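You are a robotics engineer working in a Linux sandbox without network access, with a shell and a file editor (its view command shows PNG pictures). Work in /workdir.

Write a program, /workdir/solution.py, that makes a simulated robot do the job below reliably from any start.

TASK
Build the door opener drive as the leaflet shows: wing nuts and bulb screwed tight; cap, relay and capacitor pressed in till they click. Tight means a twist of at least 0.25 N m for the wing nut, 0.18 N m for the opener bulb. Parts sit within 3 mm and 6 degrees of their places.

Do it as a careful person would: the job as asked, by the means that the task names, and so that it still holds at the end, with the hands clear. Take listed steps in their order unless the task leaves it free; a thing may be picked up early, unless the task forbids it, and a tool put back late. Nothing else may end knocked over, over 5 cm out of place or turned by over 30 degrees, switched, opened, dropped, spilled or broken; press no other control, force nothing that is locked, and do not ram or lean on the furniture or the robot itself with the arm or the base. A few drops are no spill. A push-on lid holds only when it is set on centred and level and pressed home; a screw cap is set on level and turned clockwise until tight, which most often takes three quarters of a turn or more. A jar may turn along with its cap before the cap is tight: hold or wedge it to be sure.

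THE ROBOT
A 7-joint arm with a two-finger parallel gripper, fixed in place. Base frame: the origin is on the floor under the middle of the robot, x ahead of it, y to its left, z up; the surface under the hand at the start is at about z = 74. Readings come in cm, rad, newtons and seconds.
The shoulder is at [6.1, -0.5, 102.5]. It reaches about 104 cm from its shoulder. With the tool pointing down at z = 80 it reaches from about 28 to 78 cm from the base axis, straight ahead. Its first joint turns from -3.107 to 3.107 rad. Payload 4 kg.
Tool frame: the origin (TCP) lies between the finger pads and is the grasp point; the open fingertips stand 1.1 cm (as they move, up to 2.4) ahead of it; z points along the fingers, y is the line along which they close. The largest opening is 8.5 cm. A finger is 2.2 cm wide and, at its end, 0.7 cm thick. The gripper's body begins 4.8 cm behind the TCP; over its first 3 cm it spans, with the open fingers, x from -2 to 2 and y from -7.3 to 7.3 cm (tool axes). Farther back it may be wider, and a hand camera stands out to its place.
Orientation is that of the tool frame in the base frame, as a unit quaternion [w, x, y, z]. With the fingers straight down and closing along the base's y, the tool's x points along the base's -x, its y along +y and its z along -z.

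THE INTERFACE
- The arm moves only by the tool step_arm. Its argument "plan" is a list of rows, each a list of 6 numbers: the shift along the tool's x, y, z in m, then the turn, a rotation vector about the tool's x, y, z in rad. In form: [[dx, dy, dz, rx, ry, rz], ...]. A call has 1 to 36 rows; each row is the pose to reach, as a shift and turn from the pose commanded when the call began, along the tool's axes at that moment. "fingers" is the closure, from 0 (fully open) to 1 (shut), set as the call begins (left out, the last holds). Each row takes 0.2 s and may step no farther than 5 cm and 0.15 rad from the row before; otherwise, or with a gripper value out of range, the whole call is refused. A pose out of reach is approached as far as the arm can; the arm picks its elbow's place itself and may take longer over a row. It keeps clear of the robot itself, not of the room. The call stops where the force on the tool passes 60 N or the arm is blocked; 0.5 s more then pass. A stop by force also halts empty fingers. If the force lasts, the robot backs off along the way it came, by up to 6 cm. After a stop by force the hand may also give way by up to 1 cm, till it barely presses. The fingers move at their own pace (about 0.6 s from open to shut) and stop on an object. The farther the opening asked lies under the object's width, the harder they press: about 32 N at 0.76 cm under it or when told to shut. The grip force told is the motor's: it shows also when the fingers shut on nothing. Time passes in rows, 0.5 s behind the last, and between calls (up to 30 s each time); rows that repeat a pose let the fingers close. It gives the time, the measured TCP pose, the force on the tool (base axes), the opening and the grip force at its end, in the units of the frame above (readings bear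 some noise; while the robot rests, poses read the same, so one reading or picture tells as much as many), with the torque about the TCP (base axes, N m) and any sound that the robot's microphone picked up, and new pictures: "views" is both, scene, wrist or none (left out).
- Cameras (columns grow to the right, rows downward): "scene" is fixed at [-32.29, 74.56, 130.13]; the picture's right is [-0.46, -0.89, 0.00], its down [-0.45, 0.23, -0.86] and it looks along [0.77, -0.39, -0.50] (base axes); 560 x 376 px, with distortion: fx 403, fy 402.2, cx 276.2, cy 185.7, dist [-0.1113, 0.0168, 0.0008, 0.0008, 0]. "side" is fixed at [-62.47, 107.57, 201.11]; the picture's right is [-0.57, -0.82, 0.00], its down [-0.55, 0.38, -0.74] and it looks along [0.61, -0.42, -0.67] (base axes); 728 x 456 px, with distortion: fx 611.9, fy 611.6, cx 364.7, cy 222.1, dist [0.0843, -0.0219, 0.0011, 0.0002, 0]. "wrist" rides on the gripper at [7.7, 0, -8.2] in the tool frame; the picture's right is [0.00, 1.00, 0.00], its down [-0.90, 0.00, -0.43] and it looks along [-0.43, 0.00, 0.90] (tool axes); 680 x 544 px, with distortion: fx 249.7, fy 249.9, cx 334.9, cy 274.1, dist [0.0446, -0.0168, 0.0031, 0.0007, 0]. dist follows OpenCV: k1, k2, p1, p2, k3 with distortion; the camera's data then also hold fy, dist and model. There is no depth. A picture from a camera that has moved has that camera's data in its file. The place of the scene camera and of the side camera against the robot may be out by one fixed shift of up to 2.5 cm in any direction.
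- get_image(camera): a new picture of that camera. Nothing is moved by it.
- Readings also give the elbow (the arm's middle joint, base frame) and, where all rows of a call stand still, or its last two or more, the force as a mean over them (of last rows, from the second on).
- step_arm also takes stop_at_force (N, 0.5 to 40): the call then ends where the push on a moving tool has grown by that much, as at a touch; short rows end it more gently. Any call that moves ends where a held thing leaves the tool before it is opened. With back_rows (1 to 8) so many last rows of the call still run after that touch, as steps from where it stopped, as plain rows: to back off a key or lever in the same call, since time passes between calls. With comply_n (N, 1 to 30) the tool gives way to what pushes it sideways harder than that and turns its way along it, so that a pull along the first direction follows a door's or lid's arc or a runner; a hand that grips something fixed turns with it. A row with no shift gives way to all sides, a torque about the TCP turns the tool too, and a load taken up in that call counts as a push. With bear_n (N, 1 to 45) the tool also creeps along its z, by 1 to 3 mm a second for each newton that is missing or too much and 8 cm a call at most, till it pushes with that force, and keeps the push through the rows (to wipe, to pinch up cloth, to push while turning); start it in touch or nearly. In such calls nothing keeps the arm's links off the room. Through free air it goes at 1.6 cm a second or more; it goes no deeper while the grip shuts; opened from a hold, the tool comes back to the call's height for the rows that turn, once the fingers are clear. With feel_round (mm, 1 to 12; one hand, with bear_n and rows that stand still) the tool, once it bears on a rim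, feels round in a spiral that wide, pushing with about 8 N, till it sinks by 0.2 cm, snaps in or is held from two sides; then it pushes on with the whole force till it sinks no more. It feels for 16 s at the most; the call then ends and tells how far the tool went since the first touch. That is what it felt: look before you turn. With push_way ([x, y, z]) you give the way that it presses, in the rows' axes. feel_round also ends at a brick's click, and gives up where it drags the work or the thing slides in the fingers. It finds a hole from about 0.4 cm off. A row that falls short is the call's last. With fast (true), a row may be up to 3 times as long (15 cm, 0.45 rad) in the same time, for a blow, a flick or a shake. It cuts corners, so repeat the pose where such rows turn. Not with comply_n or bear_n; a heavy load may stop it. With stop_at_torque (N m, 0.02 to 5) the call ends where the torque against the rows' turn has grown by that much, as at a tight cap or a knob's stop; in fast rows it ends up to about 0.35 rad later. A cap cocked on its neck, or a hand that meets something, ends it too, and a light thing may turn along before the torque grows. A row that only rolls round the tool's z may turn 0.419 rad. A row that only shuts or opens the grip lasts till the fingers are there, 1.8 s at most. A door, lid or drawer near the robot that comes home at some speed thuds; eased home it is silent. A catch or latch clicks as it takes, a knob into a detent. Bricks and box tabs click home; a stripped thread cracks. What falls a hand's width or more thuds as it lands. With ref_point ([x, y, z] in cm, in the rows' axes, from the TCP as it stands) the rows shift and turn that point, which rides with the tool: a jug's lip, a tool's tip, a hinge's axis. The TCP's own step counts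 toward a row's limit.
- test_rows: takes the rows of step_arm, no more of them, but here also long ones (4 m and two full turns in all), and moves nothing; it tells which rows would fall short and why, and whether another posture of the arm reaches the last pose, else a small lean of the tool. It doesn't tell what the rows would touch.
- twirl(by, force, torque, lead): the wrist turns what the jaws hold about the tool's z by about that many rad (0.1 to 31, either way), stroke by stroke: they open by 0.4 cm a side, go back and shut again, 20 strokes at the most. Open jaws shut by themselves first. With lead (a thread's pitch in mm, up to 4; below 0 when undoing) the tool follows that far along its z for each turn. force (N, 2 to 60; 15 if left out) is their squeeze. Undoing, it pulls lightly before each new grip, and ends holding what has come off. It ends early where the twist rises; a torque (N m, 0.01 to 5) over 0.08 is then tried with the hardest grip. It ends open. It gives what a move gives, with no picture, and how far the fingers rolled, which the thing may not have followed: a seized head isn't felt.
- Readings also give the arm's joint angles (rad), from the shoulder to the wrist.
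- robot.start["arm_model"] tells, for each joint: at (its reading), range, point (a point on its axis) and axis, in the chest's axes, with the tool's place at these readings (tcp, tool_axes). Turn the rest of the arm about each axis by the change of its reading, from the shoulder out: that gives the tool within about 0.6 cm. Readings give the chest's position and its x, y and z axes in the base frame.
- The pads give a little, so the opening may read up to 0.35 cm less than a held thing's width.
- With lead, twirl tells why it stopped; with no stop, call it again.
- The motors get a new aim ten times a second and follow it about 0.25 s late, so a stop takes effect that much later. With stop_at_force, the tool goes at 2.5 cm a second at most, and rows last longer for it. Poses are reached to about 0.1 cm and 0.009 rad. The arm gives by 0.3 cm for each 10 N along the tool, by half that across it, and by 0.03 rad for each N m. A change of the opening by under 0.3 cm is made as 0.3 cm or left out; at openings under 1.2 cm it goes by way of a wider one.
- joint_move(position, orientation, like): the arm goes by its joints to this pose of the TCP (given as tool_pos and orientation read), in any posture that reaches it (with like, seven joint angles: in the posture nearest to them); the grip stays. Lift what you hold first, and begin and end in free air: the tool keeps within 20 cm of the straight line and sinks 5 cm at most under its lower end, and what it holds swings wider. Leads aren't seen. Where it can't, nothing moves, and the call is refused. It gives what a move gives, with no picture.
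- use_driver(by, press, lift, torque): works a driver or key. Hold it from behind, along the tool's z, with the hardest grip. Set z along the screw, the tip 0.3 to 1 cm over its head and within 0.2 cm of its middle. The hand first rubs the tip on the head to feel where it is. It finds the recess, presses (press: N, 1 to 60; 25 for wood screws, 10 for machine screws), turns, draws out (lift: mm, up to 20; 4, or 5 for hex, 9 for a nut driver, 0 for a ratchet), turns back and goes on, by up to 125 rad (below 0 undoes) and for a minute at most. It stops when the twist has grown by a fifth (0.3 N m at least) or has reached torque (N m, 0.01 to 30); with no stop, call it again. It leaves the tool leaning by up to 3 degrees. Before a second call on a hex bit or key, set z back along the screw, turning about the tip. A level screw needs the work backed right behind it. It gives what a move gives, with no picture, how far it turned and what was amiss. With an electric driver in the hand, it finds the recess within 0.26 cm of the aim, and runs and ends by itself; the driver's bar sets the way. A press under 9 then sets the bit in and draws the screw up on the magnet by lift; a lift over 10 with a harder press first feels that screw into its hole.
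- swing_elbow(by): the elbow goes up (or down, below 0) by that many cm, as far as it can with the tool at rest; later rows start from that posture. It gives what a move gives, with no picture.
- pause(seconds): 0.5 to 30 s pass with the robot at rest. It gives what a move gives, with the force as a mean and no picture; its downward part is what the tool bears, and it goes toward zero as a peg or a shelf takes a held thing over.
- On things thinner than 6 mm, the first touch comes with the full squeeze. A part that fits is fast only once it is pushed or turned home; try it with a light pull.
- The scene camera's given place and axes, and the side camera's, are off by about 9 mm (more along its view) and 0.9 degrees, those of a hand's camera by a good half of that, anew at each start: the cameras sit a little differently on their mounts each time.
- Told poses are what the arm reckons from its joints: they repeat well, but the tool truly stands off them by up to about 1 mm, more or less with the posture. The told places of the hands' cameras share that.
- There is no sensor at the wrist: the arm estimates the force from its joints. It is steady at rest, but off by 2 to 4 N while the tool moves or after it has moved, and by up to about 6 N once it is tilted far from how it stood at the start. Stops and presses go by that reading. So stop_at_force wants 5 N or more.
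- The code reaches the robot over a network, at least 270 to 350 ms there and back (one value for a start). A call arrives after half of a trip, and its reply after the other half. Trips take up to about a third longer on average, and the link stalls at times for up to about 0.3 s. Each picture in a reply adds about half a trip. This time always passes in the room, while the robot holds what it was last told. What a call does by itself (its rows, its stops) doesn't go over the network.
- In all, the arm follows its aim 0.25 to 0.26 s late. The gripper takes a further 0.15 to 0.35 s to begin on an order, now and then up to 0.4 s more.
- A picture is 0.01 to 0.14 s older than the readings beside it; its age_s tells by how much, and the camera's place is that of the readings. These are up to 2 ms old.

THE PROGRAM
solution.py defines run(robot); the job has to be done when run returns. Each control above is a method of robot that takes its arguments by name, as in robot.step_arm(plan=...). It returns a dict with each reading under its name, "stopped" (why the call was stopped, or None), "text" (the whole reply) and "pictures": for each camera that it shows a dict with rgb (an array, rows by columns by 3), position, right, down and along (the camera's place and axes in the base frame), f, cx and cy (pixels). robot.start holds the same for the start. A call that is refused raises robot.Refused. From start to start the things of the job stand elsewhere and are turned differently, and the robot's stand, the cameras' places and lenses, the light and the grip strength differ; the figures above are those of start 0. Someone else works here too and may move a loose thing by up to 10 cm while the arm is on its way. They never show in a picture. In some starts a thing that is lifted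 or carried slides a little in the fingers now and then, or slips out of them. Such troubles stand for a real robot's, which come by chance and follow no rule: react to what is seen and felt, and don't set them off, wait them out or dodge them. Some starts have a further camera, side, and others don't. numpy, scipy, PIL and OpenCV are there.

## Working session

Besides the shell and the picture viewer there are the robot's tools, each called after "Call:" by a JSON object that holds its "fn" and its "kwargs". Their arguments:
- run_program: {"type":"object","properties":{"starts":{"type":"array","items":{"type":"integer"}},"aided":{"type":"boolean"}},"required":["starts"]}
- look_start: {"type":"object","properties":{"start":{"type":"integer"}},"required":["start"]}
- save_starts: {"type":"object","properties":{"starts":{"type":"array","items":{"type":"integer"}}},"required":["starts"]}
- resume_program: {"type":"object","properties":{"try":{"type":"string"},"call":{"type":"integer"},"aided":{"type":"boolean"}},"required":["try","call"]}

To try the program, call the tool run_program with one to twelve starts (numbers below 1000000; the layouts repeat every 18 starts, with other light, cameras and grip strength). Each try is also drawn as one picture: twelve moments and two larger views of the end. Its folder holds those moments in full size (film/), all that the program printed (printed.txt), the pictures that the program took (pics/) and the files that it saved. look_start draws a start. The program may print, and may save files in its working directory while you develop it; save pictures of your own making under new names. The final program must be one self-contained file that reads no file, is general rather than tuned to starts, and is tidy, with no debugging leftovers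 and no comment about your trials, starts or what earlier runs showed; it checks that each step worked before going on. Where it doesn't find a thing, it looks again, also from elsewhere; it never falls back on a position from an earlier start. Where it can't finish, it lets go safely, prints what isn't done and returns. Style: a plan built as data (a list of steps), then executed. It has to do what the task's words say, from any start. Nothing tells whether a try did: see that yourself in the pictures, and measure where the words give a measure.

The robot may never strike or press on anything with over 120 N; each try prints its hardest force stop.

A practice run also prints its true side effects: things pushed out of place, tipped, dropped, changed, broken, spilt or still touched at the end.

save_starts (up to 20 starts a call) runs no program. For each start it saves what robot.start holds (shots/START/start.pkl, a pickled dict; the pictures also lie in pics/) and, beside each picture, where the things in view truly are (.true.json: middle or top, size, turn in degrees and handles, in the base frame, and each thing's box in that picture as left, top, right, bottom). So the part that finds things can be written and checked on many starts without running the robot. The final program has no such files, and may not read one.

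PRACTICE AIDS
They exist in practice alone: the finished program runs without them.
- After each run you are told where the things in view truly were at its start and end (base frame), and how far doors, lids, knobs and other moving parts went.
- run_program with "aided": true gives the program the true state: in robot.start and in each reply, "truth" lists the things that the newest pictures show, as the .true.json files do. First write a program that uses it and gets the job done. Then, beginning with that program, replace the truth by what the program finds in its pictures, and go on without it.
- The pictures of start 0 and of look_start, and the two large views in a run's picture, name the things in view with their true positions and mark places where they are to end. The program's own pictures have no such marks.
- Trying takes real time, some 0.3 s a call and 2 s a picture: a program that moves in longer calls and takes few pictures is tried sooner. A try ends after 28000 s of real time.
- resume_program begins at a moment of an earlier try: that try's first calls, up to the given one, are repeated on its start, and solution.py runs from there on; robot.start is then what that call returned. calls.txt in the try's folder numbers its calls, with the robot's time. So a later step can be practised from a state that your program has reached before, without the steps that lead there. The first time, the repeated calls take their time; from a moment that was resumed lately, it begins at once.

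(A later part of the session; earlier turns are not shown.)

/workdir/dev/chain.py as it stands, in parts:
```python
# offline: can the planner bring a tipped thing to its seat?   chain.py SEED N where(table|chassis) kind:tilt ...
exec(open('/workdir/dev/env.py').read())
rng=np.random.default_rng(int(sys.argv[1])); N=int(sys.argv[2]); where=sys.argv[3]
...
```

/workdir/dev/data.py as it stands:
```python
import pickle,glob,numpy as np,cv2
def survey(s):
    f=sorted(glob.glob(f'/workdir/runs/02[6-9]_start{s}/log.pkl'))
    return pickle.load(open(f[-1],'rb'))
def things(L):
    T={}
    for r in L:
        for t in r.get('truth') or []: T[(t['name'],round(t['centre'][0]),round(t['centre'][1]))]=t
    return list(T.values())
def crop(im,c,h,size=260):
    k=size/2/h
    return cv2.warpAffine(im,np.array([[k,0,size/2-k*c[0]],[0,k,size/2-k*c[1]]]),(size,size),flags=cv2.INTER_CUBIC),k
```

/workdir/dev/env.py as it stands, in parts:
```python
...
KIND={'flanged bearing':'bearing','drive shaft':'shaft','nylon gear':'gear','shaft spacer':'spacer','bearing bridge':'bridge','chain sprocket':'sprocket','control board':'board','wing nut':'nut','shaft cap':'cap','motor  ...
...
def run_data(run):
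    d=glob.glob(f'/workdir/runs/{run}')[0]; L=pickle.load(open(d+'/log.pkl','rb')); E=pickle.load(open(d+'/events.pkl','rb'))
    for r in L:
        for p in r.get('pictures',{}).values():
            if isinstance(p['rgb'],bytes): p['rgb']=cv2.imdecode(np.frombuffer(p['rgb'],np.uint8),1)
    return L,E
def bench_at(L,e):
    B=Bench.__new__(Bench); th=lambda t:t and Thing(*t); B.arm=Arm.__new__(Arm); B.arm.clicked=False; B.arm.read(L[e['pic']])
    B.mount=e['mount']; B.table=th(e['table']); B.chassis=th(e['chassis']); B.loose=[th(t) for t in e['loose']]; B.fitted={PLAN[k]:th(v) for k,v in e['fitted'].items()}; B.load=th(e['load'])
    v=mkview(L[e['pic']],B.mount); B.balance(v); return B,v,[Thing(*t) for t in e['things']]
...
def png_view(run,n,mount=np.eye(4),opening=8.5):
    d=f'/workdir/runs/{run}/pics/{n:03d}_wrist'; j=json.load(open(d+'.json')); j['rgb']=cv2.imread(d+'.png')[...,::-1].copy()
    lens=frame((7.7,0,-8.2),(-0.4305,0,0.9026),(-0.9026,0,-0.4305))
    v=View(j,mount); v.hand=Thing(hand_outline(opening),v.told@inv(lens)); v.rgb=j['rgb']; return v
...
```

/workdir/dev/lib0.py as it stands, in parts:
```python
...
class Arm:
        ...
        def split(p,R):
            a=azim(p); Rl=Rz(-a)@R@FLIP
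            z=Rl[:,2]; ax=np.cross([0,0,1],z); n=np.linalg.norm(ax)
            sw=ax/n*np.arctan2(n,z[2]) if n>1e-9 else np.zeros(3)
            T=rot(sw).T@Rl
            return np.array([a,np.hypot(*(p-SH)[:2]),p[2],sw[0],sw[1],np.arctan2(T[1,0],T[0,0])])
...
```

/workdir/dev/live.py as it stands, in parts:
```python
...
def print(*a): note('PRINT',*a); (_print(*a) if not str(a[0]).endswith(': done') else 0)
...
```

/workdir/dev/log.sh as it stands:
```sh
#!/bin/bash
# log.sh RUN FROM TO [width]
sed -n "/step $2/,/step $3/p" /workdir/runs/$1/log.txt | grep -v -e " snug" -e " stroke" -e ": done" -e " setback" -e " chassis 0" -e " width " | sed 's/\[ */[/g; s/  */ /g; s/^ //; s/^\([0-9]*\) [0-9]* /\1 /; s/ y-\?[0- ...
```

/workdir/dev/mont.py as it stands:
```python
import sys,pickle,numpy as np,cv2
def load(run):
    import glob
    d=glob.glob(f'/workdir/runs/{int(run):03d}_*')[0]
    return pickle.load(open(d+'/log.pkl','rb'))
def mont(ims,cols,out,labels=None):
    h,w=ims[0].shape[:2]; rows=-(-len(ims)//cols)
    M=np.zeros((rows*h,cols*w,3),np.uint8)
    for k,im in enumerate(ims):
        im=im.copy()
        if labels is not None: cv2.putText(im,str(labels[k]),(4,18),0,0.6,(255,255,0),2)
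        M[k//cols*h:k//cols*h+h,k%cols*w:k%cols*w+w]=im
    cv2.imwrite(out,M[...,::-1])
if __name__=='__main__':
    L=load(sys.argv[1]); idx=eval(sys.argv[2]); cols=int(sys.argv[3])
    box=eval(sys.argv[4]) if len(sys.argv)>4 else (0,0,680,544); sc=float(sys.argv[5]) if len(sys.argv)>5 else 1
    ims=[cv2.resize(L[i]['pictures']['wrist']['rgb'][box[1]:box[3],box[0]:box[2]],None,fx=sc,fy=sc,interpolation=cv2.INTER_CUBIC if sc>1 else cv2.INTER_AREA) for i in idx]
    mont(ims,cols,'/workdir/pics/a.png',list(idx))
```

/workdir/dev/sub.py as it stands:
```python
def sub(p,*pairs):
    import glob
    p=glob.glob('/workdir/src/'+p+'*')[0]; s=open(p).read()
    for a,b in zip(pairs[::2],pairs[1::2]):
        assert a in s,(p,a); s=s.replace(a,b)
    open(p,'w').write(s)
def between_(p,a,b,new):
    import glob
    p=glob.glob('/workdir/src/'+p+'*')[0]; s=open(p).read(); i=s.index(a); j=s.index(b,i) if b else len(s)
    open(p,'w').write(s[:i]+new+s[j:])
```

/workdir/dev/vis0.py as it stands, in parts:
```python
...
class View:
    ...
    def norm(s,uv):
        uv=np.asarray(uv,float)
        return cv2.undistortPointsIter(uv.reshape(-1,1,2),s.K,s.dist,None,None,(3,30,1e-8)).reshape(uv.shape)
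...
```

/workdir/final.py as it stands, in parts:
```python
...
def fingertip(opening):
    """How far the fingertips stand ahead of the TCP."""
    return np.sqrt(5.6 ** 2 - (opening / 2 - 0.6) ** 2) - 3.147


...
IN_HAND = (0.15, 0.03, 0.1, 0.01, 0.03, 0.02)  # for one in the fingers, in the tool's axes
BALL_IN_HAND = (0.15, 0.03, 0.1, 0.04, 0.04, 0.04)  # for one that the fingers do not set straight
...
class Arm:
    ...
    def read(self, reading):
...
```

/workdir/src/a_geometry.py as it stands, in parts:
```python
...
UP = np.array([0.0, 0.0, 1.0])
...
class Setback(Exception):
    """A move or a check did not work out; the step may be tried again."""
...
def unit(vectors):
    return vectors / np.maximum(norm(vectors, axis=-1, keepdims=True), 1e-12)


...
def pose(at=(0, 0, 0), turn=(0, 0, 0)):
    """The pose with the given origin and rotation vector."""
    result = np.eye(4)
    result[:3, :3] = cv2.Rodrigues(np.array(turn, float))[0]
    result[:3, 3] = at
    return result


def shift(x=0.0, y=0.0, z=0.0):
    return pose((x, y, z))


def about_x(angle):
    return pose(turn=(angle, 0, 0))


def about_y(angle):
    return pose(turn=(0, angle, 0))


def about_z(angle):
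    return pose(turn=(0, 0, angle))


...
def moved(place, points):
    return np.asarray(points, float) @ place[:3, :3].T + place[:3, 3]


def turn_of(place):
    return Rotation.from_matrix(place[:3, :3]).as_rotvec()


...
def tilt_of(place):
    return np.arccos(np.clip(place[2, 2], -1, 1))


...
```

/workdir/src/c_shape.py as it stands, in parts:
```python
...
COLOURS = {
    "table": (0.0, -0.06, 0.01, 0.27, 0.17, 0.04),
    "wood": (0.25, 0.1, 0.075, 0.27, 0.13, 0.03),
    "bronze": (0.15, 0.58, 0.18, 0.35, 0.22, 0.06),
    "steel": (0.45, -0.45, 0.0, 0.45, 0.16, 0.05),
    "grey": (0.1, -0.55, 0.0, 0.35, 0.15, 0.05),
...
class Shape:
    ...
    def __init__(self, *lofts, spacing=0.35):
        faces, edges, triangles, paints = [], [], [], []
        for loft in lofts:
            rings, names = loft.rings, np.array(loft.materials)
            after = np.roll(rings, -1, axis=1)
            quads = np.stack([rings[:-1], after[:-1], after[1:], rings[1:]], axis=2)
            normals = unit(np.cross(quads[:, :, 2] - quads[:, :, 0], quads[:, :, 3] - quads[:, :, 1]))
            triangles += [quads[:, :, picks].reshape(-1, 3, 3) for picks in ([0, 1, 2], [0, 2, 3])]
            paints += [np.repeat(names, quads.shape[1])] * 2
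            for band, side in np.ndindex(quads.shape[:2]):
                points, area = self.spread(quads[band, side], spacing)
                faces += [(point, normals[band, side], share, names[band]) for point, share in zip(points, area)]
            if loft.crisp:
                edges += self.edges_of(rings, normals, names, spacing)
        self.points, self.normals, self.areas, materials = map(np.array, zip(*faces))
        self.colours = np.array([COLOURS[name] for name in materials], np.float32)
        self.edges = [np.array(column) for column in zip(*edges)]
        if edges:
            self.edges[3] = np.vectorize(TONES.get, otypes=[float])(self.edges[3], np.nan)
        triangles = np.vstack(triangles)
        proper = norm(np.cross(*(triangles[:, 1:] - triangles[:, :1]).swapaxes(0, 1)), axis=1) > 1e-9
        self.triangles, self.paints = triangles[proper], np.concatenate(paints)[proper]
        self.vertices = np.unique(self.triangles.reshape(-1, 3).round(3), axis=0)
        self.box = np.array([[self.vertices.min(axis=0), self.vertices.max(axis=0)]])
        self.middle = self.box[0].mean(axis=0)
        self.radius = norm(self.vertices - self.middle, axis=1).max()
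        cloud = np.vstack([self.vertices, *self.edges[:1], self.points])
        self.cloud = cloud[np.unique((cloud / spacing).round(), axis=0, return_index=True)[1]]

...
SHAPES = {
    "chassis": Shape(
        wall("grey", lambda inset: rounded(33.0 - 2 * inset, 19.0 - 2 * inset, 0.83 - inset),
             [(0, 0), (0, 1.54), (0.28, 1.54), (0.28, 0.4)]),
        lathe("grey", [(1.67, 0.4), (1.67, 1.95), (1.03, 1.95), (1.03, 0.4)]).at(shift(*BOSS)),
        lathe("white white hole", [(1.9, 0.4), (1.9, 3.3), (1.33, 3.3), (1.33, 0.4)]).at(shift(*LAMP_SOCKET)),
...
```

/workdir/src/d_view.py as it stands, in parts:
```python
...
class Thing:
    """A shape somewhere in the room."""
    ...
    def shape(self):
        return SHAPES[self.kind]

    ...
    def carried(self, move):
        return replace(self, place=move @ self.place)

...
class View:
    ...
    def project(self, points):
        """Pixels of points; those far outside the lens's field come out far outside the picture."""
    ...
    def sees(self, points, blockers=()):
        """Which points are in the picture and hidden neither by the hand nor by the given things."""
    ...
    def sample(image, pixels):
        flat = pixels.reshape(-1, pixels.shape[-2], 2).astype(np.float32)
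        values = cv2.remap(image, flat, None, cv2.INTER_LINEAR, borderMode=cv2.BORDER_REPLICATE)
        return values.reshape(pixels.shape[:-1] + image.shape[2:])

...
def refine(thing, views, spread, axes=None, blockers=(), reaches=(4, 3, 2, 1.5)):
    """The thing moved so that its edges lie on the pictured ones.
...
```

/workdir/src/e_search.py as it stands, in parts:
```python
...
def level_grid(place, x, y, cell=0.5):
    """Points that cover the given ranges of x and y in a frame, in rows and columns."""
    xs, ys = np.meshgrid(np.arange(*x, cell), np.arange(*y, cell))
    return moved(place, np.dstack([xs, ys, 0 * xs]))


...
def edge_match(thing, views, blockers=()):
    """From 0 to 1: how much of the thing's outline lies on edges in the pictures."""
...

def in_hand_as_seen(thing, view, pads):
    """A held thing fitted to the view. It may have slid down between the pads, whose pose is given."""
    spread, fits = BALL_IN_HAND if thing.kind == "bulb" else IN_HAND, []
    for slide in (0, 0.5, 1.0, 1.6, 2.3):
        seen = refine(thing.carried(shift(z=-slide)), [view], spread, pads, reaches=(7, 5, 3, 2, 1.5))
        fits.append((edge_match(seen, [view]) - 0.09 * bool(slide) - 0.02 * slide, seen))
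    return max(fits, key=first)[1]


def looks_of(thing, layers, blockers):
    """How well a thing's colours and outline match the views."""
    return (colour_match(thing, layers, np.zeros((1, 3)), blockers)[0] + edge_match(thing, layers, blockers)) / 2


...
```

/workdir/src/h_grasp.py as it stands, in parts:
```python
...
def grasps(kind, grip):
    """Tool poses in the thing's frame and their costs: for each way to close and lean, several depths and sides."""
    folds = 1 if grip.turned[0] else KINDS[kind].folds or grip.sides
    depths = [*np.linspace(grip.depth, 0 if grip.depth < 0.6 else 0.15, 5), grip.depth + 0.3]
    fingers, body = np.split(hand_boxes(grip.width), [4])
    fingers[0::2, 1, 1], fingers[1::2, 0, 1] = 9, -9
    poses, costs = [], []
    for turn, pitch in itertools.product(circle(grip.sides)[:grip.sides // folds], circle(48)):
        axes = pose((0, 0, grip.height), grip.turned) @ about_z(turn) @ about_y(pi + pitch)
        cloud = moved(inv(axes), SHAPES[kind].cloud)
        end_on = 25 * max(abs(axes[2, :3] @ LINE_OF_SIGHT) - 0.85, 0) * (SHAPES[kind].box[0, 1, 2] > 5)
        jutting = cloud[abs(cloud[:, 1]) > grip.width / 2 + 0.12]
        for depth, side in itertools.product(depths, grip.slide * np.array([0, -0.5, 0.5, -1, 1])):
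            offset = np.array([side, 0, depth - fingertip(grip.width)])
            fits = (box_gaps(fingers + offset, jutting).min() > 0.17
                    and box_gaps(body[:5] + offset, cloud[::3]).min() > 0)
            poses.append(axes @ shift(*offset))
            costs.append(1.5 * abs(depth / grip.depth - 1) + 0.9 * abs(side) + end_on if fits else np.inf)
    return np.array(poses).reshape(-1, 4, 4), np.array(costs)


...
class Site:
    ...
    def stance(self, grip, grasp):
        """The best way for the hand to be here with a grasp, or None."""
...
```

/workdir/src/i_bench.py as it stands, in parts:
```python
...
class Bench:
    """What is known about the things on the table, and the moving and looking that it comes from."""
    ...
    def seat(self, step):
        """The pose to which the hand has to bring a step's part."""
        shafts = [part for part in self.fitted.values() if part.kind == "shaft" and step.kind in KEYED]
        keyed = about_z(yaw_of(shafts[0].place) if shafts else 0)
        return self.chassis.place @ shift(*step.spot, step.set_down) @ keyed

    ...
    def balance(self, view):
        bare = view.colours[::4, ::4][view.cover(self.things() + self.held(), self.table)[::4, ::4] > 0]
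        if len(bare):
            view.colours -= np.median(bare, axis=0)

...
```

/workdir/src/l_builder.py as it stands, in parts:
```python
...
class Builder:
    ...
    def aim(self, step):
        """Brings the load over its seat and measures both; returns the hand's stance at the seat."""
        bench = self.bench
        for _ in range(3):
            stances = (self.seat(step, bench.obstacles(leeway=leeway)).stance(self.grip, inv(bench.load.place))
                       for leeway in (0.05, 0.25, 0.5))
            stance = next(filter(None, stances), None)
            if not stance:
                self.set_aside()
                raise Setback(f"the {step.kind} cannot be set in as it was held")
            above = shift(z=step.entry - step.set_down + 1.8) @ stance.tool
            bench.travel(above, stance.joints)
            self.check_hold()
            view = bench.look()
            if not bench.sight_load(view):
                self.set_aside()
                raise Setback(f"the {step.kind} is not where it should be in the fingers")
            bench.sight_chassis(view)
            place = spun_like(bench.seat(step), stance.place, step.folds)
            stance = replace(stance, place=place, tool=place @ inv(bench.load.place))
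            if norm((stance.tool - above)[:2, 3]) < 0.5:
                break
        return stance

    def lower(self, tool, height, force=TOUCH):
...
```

View /workdir/pics/a.png

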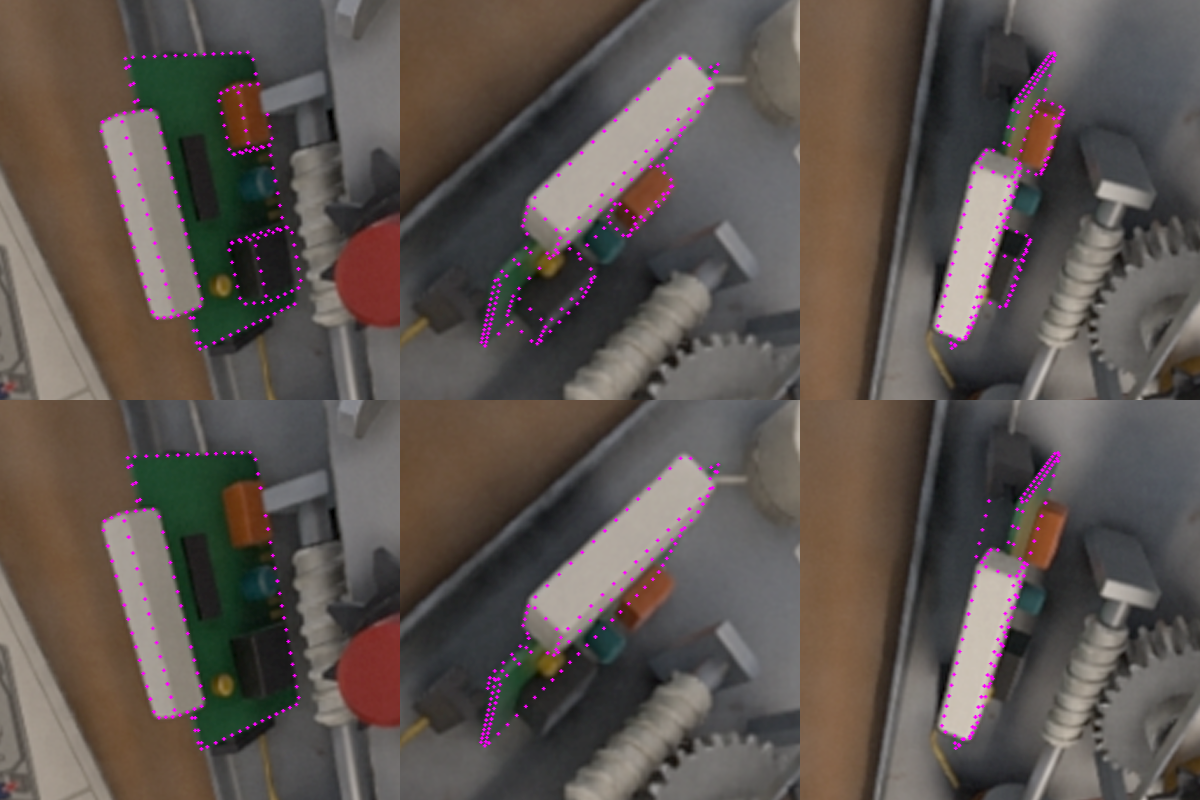

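```bash
cd /workdir && cat > /tmp/e.py <<'E'
exec(open('/workdir/dev/sub.py').read())
between_('e_search','def in_hand_as_seen','def looks_of','''def right_way_round(board, view):
    """The board with its components toward the camera if they show, else away from it; its outline hardly tells."""
    face = level_grid(board.place @ about_x(pi / 2), (-3.6, 3.6), (1.2, 3.6), 0.2).reshape(-1, 3)
    face, toward = face[view.sees(face)], -unit(moved(inv(board.place), view.eye) - 2.4 * UP)[1]
    if len(face) < 100 or abs(toward) < 0.2:
        return board
    bare = (view.sample(view.colours, view.project(face))[:, 2] > COLOURS["green"][2] / 2).mean() > 0.85
    return board if bare == (toward < 0) else replace(board, place=board.place @ about_z(pi))


def in_hand_as_seen(thing, view, pads):
    """A held thing fitted to the view. It may have slid down or swung between the pads, whose pose is given."""
    spread, fits = BALL_IN_HAND if thing.kind == "bulb" else IN_HAND, []
    for slide, swing in itertools.product((0, 0.5, 1.0, 1.6, 2.3), (0, -0.1, 0.1, -0.22, 0.22)):
        guess = thing.carried(shift(z=-slide) @ pads @ about_y(swing) @ inv(pads))
        seen = refine(guess, [view], spread, pads, reaches=(7, 5, 3, 2, 1.5))
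        fits.append((edge_match(seen, [view]) - 0.08 * bool(slide or swing) - 0.02 * slide - 0.1 * abs(swing), seen))
    seen = max(fits, key=first)[1]
    if thing.kind == "board":
        seen = refine(right_way_round(seen, view), [view], spread, pads, reaches=(2, 1.5))
    return seen


''')
sub('l_builder','''            if norm((stance.tool - above)[:2, 3]) < 0.5:
                break
        return stance
''','''            if norm((stance.tool - above)[:2, 3]) < 0.5 and norm(turn_of(inv(above) @ stance.tool)) < 0.3:
                return stance
        raise Setback(f"the {step.kind} keeps shifting in the fingers")
''')
E
python /tmp/e.py; cat > /tmp/t.py <<'E'
exec(open('/workdir/dev/env.py').read())
import collections; R=collections.defaultdict(list)
for d in sorted(glob.glob('/workdir/runs/03[1-57]_start*')):
    try: L,E=run_data(d.split('/')[-1])
    except Exception: continue
    for e in E:
        if e['tag']!='load': continue
        B,v,T=bench_at(L,e); pads=B.arm.tool@shift(z=fingertip(B.arm.opening)-0.5); t=time.time()
        held=B.held()[0]; new=in_hand_as_seen(held,v,pads); old=T[0]
        tr=[k for k in L[e['pic']]['truth'] if KIND.get(k['name'])==old.kind]; tr=min(tr,key=lambda k:norm(old.middle-k['centre'])) if tr else None
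        ch=inv(old.place)@new.place
        if norm(new.middle-old.middle)>0.12 or norm(turn_of(ch))>0.04: print(d[-11:],e['pic'],old.kind,'match',round(edge_match(old,[v]),2),round(edge_match(new,[v]),2),tr and (old.middle-tr['centre']).round(2),tr and (new.middle-tr['centre']).round(2),'tilt',np.degrees([tilt_of(old.place),tilt_of(new.place)]).round(),tr and tr['tilt'])
        R[old.kind].append(time.time()-t)
        if old.kind=='board':
            board=new; face=level_grid(board.place @ about_x(pi / 2), (-3.6, 3.6), (1.2, 3.6), 0.2).reshape(-1, 3); face=face[v.sees(face)]
            R['B'].append((len(face),round(-unit(moved(inv(board.place), v.eye) - 2.4 * UP)[1],2),round((v.sample(v.colours, v.project(face))[:, 2]>0.21).mean(),2)))
print(np.array(R.pop('B')).tolist()); print({k:(len(v),round(float(np.mean(v)),2)) for k,v in R.items()})
E
python /tmp/t.py
```

```text
031_start10 53 bulb match 0.33 0.62 [0.05 0.16 0.12] [0.09 0.08 0.05] tilt [7. 1.] 0
031_start11 64 bulb match 0.36 0.65 [-0.04  0.06  0.06] [-0.02  0.   -0.01] tilt [6. 1.] 0
031_start12 22 gear match 0.38 0.5 [ 0.08 -0.07 -0.05] [-0.08 -0.1  -0.  ] tilt [2. 7.] 0
031_start12 32 nut match 0.39 0.49 [0.04 0.03 0.07] [0.07 0.02 0.1 ] tilt [2. 1.] 2
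031_start12 86 bulb match 0.34 0.56 [0.16 0.07 0.06] [ 0.16  0.08 -0.01] tilt [2. 1.] 0
/031_start9 55 bulb match 0.34 0.59 [0.02 0.19 0.05] [ 0.02  0.15 -0.01] tilt [6. 1.] 0
/033_start3 119 relay match 0.51 0.64 [-0.03  0.08 -0.16] [-0.03  0.14 -0.19] tilt [1. 6.] 79
035_start29 33 nut match 0.43 0.55 [-0.17 -0.01  0.16] [-0.1  -0.06  0.23] tilt [ 1. 12.] 3
035_start33 40 nut match 0.4 0.41 [ 0.   -0.02 -0.1 ] [ 0.04 -0.02 -0.06] tilt [1. 2.] 1
/037_start0 173 capacitor match 0.34 0.67 [-0.04  0.04  1.87] [ 0.02 -0.05  0.11] tilt [2. 2.] 2
/037_start6 24 shaft match 0.45 0.57 [-0.11 -0.04  2.07] [-0.18 -0.08 -0.08] tilt [2. 6.] 6
[[468.0, -0.62, 1.0], [468.0, -0.62, 1.0], [468.0, -0.72, 1.0], [468.0, -0.66, 1.0], [468.0, -0.7, 1.0], [468.0, -0.63, 1.0], [468.0, -0.7, 1.0], [468.0, -0.57, 1.0], [468.0, -0.72, 1.0], [468.0, -0.58, 1.0], [468.0, -0.61, 1.0], [468.0, -0.67, 1.0], [468.0, -0.63, 1.0], [468.0, -0.64, 1.0], [468.0, -0.61, 1.0], [468.0, -0.61, 1.0], [468.0, -0.62, 1.0], [468.0, -0.57, 1.0], [468.0, -0.7, 1.0], [468.0, -0.63, 1.0], [468.0, -0.63, 1.0], [468.0, -0.62, 1.0], [468.0, -0.63, 1.0], [468.0, -0.6, 1.0], [468.0, -0.6, 1.0], [468.0, -0.63, 1.0], [468.0, -0.6, 1.0], [467.0, -0.61, 1.0]]
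{'bearing': (49, 0.19), 'shaft': (28, 0.2), 'gear': (30, 0.17), 'spacer': (34, 0.16), 'bridge': (28, 0.21), 'nut': (48, 0.17), 'sprocket': (20, 0.22), 'cap': (21, 0.16), 'board': (28, 0.19), 'bulb': (21, 0.19), 'capacitor': (30, 0.21), 'relay': (32, 0.15)}
```

```bash
cd /workdir && python - <<'E'
exec(open('/workdir/dev/sub.py').read())
sub('e_search','''    for slide, swing in itertools.product((0, 0.5, 1.0, 1.6, 2.3), (0, -0.1, 0.1, -0.22, 0.22)):
''','''    swings = (0, -0.1, 0.1, -0.22, 0.22) if thing.shape.tall else (0,)
    for slide, swing in itertools.product((0, 0.5, 1.0, 1.6, 2.3), swings):
''','It may have slid down or swung between the pads, whose pose is given.','It may have slid down, or swung, between the pads, whose pose is given.')
sub('c_shape','''        self.middle = self.box[0].mean(axis=0)
''','''        self.middle, self.tall = self.box[0].mean(axis=0), self.box[0, 1, 2] > 5
''')
sub('h_grasp','(SHAPES[kind].box[0, 1, 2] > 5)','SHAPES[kind].tall')
E
cat > /tmp/t.py <<'E'
exec(open('/workdir/dev/env.py').read())
R='040_start43'; ch,mount=pickle.load(open('/tmp/b43.pkl','rb')); B=Bench.__new__(Bench); B.chassis=Thing('chassis',ch); B.table=Thing('table',ch@shift(y=-18)); B.loose=[];B.load=None;B.fitted={}
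v=png_view(R,584,mount,8.1); B.balance(v); seat=ch@shift(0,7,0.42)
board=Thing('board',seat@pose((0.327,-1.806,-0.089),np.radians([-15.4,-0.5,0.5])))
face=level_grid(board.place @ about_x(pi / 2), (-3.6, 3.6), (1.2, 3.6), 0.2).reshape(-1, 3)
print((v.sample(v.colours, v.project(face))[:, 2]>0.21).mean(), right_way_round(board,v) is board, np.allclose(right_way_round(replace(board,place=board.place@about_z(pi)),v).place,board.place))
E
python /tmp/t.py; cat > solution.py <<'E'
RESUME=None; STOP=None
exec(open('/workdir/dev/live.py').read())
E
```

```text
0.6068376068376068 True True
```

Call:
{"fn": "run_program", "kwargs": {"starts": [43,44,45,46], "aided": true}}

```text
start 43: the program ran to its end; ended at 1699 s after 649 calls; force stops 0; side effects: none; picture: runs/041_start43/film.png
truly, at the start (base frame, cm): flanged bearing middle [34.2, 27.5, 75.0], turned -98.0 degrees; flanged bearing middle [33.4, 19.6, 75.0], turned -141.0 degrees; drive shaft middle [30.7, 66.1, 80.4], turned -45.0 degrees; nylon gear middle [17.1, 41.9, 75.6], turned -76.0 degrees; shaft spacer middle [29.9, 73.0, 74.6], turned 133.0 degrees; bearing bridge middle [17.3, 70.4, 75.3], turned 45.0 degrees; chain sprocket middle [43.2, 16.8, 74.8], turned 86.0 degrees; control board middle [57.4, 23.2, 74.8], turned 110.0 degrees; wing nut middle [72.3, 31.3, 75.0], turned 56.0 degrees; wing nut middle [47.5, 7.9, 75.0], turned 168.0 degrees; shaft cap middle [63.5, 17.2, 74.8], turned 54.0 degrees; motor capacitor middle [53.8, 3.4, 75.7], turned -85.0 degrees; motor relay middle [59.7, 11.3, 75.5], turned 167.0 degrees; opener bulb middle [83.2, 34.8, 75.9], turned -127.0 degrees
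truly, at the end (base frame, cm): flanged bearing middle [38.7, 40.9, 82.4], turned -157.0 degrees; flanged bearing middle [38.7, 40.8, 75.8], turned -29.0 degrees; drive shaft middle [38.7, 40.9, 80.4], turned 146.0 degrees; nylon gear middle [38.7, 40.9, 78.5], turned -94.0 degrees; shaft spacer middle [38.7, 40.9, 80.7], turned 98.0 degrees; bearing bridge middle [38.7, 40.9, 82.2], turned -45.0 degrees; chain sprocket middle [38.7, 41.0, 84.3], turned 146.0 degrees; control board middle [45.6, 45.7, 77.9], turned -45.0 degrees; wing nut middle [42.8, 36.7, 83.6], turned 54.0 degrees; wing nut middle [34.5, 44.9, 83.6], turned -101.0 degrees; shaft cap middle [38.7, 40.9, 86.0], turned -17.0 degrees; motor capacitor middle [45.4, 29.3, 77.5], turned -1.0 degrees; motor relay middle [28.3, 45.6, 76.5], turned -44.0 degrees; opener bulb middle [52.5, 35.9, 79.4], turned 109.0 degrees; opener chassis middle [41.0, 41.0, 78.6], turned -45.0 degrees; leaflet middle [61.7, 60.1, 87.3], turned -34.0 degrees
gear: the part has slipped out of the fingers
relay: the fingers closed to 0.00 cm instead of 2.78 cm
calls 649 pics 125 clock 1698.8 real 872 MB 377

start 44: the program ran to its end; ended at 1708 s after 650 calls; force stops 0; side effects: none; picture: runs/041_start44/film.png
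truly, at the start (base frame, cm): flanged bearing middle [33.4, 71.9, 75.0], turned 180.0 degrees; flanged bearing middle [35.9, 19.8, 75.0], turned -16.0 degrees; drive shaft middle [30.7, 59.1, 80.4], turned -45.0 degrees; nylon gear middle [12.8, 38.2, 75.6], turned -90.0 degrees; shaft spacer middle [15.1, 51.4, 74.6], turned 9.0 degrees; bearing bridge middle [17.3, 63.3, 75.3], turned 45.0 degrees; chain sprocket middle [66.9, -12.2, 74.8], turned -152.0 degrees; control board middle [62.0, 4.0, 74.8], turned -58.0 degrees; wing nut middle [76.8, 29.6, 75.0], turned -103.0 degrees; wing nut middle [70.7, 0.8, 75.0], turned -135.0 degrees; shaft cap middle [64.2, 14.3, 74.8], turned -137.0 degrees; motor capacitor middle [57.6, 19.0, 75.7], turned 34.0 degrees; motor relay middle [64.9, 29.6, 75.5], turned -143.0 degrees; opener bulb middle [42.7, 9.1, 75.9], turned 142.0 degrees
truly, at the end (base frame, cm): flanged bearing middle [38.7, 33.8, 82.4], turned 4.0 degrees; flanged bearing middle [38.7, 33.7, 75.8], turned -171.0 degrees; drive shaft middle [38.7, 33.8, 80.4], turned 77.0 degrees; nylon gear middle [38.7, 33.8, 78.5], turned -44.0 degrees; shaft spacer middle [38.7, 33.8, 80.7], turned -19.0 degrees; bearing bridge middle [38.6, 33.7, 82.2], turned 135.0 degrees; chain sprocket middle [38.7, 33.7, 84.3], turned -99.0 degrees; control board middle [45.7, 38.6, 77.9], turned -45.0 degrees; wing nut middle [42.8, 29.6, 83.6], turned 153.0 degrees; wing nut middle [34.6, 37.8, 83.6], turned 165.0 degrees; shaft cap middle [38.7, 33.8, 86.0], turned -23.0 degrees; motor capacitor middle [45.4, 22.2, 77.5], turned -147.0 degrees; motor relay middle [28.3, 38.5, 76.5], turned -46.0 degrees; opener bulb middle [52.5, 28.8, 79.4], turned 80.0 degrees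; opener chassis middle [41.0, 34.0, 78.6], turned -45.0 degrees; leaflet middle [58.9, 58.2, 87.3], turned -39.0 degrees
gear: the fingers closed to 0.00 cm instead of 2.58 cm
bulb: the bulb is not where it should be in the fingers
calls 650 pics 123 clock 1707.6 real 893 MB 372

start 45: the program ran to its end; ended at 1625 s after 619 calls; force stops 0; side effects: none; picture: runs/041_start45/film.png
truly, at the start (base frame, cm): flanged bearing middle [17.3, 81.8, 75.0], turned 160.0 degrees; flanged bearing middle [2.8, 54.3, 75.0], turned 108.0 degrees; drive shaft middle [23.7, 66.1, 80.4], turned -45.0 degrees; nylon gear middle [11.0, 50.1, 75.6], turned -64.0 degrees; shaft spacer middle [18.8, 36.4, 74.6], turned 137.0 degrees; bearing bridge middle [10.3, 70.2, 75.3], turned 52.0 degrees; chain sprocket middle [51.7, 22.6, 74.8], turned -141.0 degrees; control board middle [81.4, 36.2, 74.8], turned 78.0 degrees; wing nut middle [59.2, -2.1, 75.0], turned 9.0 degrees; wing nut middle [44.0, 15.3, 75.0], turned 135.0 degrees; shaft cap middle [71.1, 9.1, 74.8], turned 132.0 degrees; motor capacitor middle [43.9, 6.4, 75.7], turned -44.0 degrees; motor relay middle [28.1, 25.8, 75.5], turned 86.0 degrees; opener bulb middle [45.7, 50.2, 75.9], turned -177.0 degrees; opener chassis middle [33.9, 41.0, 78.6], turned -45.0 degrees
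truly, at the end (base frame, cm): flanged bearing middle [31.7, 40.9, 82.4], turned 79.0 degrees; flanged bearing middle [31.6, 40.8, 75.8], turned -118.0 degrees; drive shaft middle [31.6, 40.9, 80.4], turned -47.0 degrees; nylon gear middle [31.6, 40.9, 78.5], turned 131.0 degrees; shaft spacer middle [31.6, 40.9, 80.7], turned 12.0 degrees; bearing bridge middle [31.7, 40.8, 82.2], turned -45.0 degrees; chain sprocket middle [31.7, 40.9, 84.3], turned 12.0 degrees; control board middle [38.6, 45.7, 77.9], turned -45.0 degrees; wing nut middle [35.7, 36.7, 83.6], turned 64.0 degrees; wing nut middle [27.5, 44.9, 83.6], turned -99.0 degrees; shaft cap middle [31.7, 40.9, 86.0], turned 110.0 degrees; motor capacitor middle [38.3, 29.3, 77.5], turned 62.0 degrees; motor relay middle [21.2, 45.6, 76.5], turned -135.0 degrees; opener bulb middle [45.5, 35.9, 79.4], turned 95.0 degrees; opener chassis middle [33.9, 41.0, 78.6], turned -45.0 degrees; leaflet middle [51.8, 70.5, 87.3], turned -46.0 degrees
capacitor: the capacitor is not where it was thought to be
calls 619 pics 117 clock 1625.1 real 848 MB 379

start 46: the program ran to its end; ended at 1508 s after 592 calls; force stops 0; side effects: none; picture: runs/041_start46/film.png
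truly, at the start (base frame, cm): flanged bearing middle [16.9, 61.0, 75.0], turned 29.0 degrees; flanged bearing middle [7.5, 62.8, 75.0], turned 162.0 degrees; drive shaft middle [30.7, 66.1, 80.4], turned -45.0 degrees; nylon gear middle [34.1, 77.5, 75.6], turned -94.0 degrees; shaft spacer middle [14.0, 55.9, 74.6], turned 121.0 degrees; bearing bridge middle [17.3, 70.4, 75.3], turned 45.0 degrees; chain sprocket middle [54.8, 48.3, 74.8], turned -162.0 degrees; control board middle [74.6, 17.2, 78.1], turned 114.0 degrees; wing nut middle [63.4, 36.9, 75.0], turned -51.0 degrees; wing nut middle [59.2, 5.3, 75.0], turned -161.0 degrees; shaft cap middle [56.2, 28.0, 74.8], turned 142.0 degrees; motor capacitor middle [39.3, 19.4, 75.7], turned 45.0 degrees; motor relay middle [69.3, 9.5, 75.5], turned -67.0 degrees; opener bulb middle [72.2, 33.8, 75.9], turned 86.0 degrees; opener chassis middle [41.0, 41.0, 78.6], turned -45.0 degrees; leaflet middle [69.1, 57.8, 87.3], turned -41.0 degrees
truly, at the end (base frame, cm): flanged bearing middle [38.7, 40.8, 75.8], turned -54.0 degrees; flanged bearing middle [38.7, 40.8, 82.4], turned -20.0 degrees; drive shaft middle [38.7, 40.8, 80.3], turned 149.0 degrees; nylon gear middle [38.7, 40.8, 78.5], turned -34.0 degrees; shaft spacer middle [38.7, 40.8, 80.7], turned -73.0 degrees; bearing bridge middle [38.7, 40.8, 82.2], turned -45.0 degrees; chain sprocket middle [38.7, 40.8, 84.3], turned -91.0 degrees; control board middle [45.6, 45.8, 77.9], turned -45.0 degrees; wing nut middle [42.8, 36.7, 83.6], turned 159.0 degrees; wing nut middle [34.6, 44.9, 83.6], turned -107.0 degrees; shaft cap middle [38.7, 40.8, 86.0], turned 61.0 degrees; motor capacitor middle [45.4, 29.3, 77.5], turned -31.0 degrees; motor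 relay middle [28.3, 45.6, 76.5], turned 45.0 degrees; opener bulb middle [52.6, 35.9, 79.4], turned 87.0 degrees; opener chassis middle [41.0, 41.1, 78.6], turned -45.0 degrees
gear: the part has slipped out of the fingers
calls 592 pics 111 clock 1507.6 real 801 MB 382
```

```bash
cd /workdir && dev/log.sh 041_start44 gear spacer | head -12; dev/log.sh 041_start44 bulb capacitor; dev/log.sh 041_start43 relay zzz | head -8;  dev/log.sh 041_start43 board bulb; grep -c REFUSED runs/041*/log.txt
```

```text
86 step gear
102 sight gear 0.88 <[12.82 38.17 75.57] tilt0.0 yaw31 err[0.02 -0.03 -0.03] t0> pic28
102 carry w2.58 0>0 c0.1 open4.6/4.6 seat=True
106 PRINT gear: the fingers closed to 0.00 cm instead of 2.58 cm
116 find on table 0.86 <[11.86 47.18 75.57] tilt0.0 yaw28 err[-0.04 -0.12 -0.03] t0> [0.86]
125 inspect gear 0.83 <[11.87 47.23 75.57] tilt0.0 yaw29 err[-0.03 -0.07 -0.03] t0> pic34 [0.79 0.83 0.36 0.76 0.83]
129 sight gear 0.85 <[11.8 47.2 75.57] tilt0.0 yaw27 err[-0.1 -0.1 -0.03] t0> pic35
129 carry w2.58 0>0 c0.3 open4.6/4.6 seat=True
137 load 0.43 <[38.56 33.73 89.62] tilt0.4 yaw75 err[-0.04 0.03 -0.08] t0> pic36 [-0.08 0.02 0.06] [-0.1 -0.2 -0.4]
140 lowered -0.27 None [0.7 -1.6 2.1] False
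143 shaft <[38.72 33.66 80.35] tilt0.2 yaw142 err[0.02 -0.04 0.05] t0>
143 fitted gear 0.58 <[38.65 33.68 78.42] tilt0.3 yaw77 err[-0.05 -0.02 -0.08] t0> pic37 [-0. -0.01 0.01]
467 step bulb
488 inspect bulb 0.78 <[42.68 9.07 75.96] tilt80.0 yaw100 err[-0.02 -0.03 0.06] t80> pic99 [0.75 0.78 0.78]
492 sight bulb 0.89 <[42.71 9.08 75.96] tilt80.0 yaw100 err[0.01 -0.02 0.06] t80> pic100
492 carry w4.5 42>38 c5.1 open6.5/6.5 seat=True
501 load 0.33 <[52.56 28.77 83.49] tilt1.1 yaw-90 err[-0.24 0.17 0.09] t11> pic101 [-0.09 -0. -0.13] [-1. 0.1 0.4]
508 PRINT bulb: the bulb is not where it should be in the fingers
520 inspect bulb 0.85 <[57.5 4.17 75.96] tilt80.0 yaw-14 err[0. -0.03 0.06] t80> pic104 [0.81 0.85 0.82]
523 sight bulb 0.90 <[57.49 4.15 75.96] tilt80.0 yaw-14 err[-0.01 -0.05 0.06] t80> pic105
523 carry w4.5 42>38 c4.7 open6.5/6.5 seat=True
533 load 0.57 <[52.57 28.6 83.22] tilt1.6 yaw-90 err[-0.03 0. 0.02] t3> pic106 [-0.03 0.02 0.14] [-0.8 -1. 1.2]
535 lowered -0.01 None [-2.5 0.1 7. ] False
538 fitted bulb 0.64 <[52.5 28.75 80.49] tilt0.6 yaw-90 err[0. -0.05 -0.01] t0> pic107 [-0.05 0.04 1.09]
571 fitted bulb 0.78 <[52.5 28.7 79.4] tilt0.4 yaw73 err[0. -0.1 0. ] t0> pic108 [0.03 -0.04 0. ]
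571 step capacitor
603 step relay
607 sight relay 0.87 <[59.59 11.25 75.47] tilt0.0 yaw78 err[-0.11 -0.05 -0.03] t0> pic115
607 carry w2.78 0>0 c0.4 open4.8/4.8 seat=True
611 PRINT relay: the fingers closed to 0.00 cm instead of 2.78 cm
622 find on table 0.84 <[60.17 17.09 75.47] tilt0.0 yaw82 err[-0.03 -0.01 -0.03] t0> [0.84]
631 inspect relay 0.82 <[60.11 17.1 75.47] tilt0.0 yaw81 err[-0.09 0. -0.03] t0> pic121 [0.79 0.82 0.7 0.82]
634 sight relay 0.87 <[60.12 17.1 75.47] tilt0.0 yaw81 err[-0.08 -0. -0.03] t0> pic122
634 carry w2.78 0>0 c0.5 open4.8/4.8 seat=True
428 step board
436 inspect board 0.87 <[57.35 23.1 74.68] tilt95.1 yaw110 err[-0.05 -0.1 -0.12] t95> pic86 [0.82 0.87 0.61 0.73 0.15 0.87]
439 sight board 0.86 <[57.35 23.08 74.71] tilt95.1 yaw110 err[-0.05 -0.12 -0.09] t95> pic87
439 carry w6.97 6>6 c1.3 open8.5/8.5 seat=False
458 inspect board 0.87 <[60.17 -3.12 74.71] tilt95.3 yaw-45 err[-0.03 -0.02 -0.09] t95> pic90 [0.82 0.87 0.62 0.48 0.18 0.87]
465 sight board 0.87 <[60.15 -3.06 74.76] tilt95.2 yaw-45 err[-0.05 0.04 -0.04] t95> pic91
465 carry w6.05 88>8 c8.7 open8.1/8.1 seat=True
476 load 0.77 <[45.56 45.62 83.32] tilt0.4 yaw-45 err[-0.14 -0.08 -0.08] t0> pic92 [-0.04 0. 0.05] [0.1 0.3 0.3]
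478 lowered -0.06 None [0. -0.5 3.6] False
481 fitted board 0.67 <[45.57 45.64 77.91] tilt0.3 yaw-45 err[-0.03 -0.06 0.01] t1> pic93 [-0.01 -0. 0.01]
481 step bulb
runs/041_start43/log.txt:0
runs/041_start44/log.txt:0
runs/041_start45/log.txt:0
runs/041_start46/log.txt:0
```

```bash
cd /workdir && ls && wc -l src/*.py && cat solution.py && ls dev && ls -d runs/* 2>/dev/null | tail -5; ls -d */ | head -50
```

```text
dev
final.py
log.txt
pics
runs
shots
solution.py
src
start0
trace.txt
   112 src/a_geometry.py
   111 src/b_hand.py
   238 src/c_shape.py
    95 src/cc_kinds.py
   228 src/d_view.py
   356 src/e_search.py
    72 src/f_arm.py
    96 src/g_room.py
   297 src/h_grasp.py
   430 src/i_bench.py
    59 src/k_plan.py
   380 src/l_builder.py
  2474 total
RESUME=None; STOP=None
exec(open('/workdir/dev/live.py').read())
brief.sh
build.py
cal.pkl
chain.py
collect.py
data.py
drops.py
env.py
fit0.py
found.pkl
lib0.py
live.py
log.sh
m4.pkl
mont.py
pr.py
rec.py
sift.pkl
slides.py
snug.py
src_029
src_033
src_035
src_036
src_037
stat.py
sub.py
t1.py
t10.py
t2.py
t3.py
t4.py
t5.py
t6.py
t7.py
t8.py
t9.py
t_drag.py
tipped.py
truth.py
vis0.py
ws.py
runs/040_start43
runs/041_start43
runs/041_start44
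runs/041_start45
runs/041_start46
dev/
pics/
runs/
shots/
src/
start0/
```

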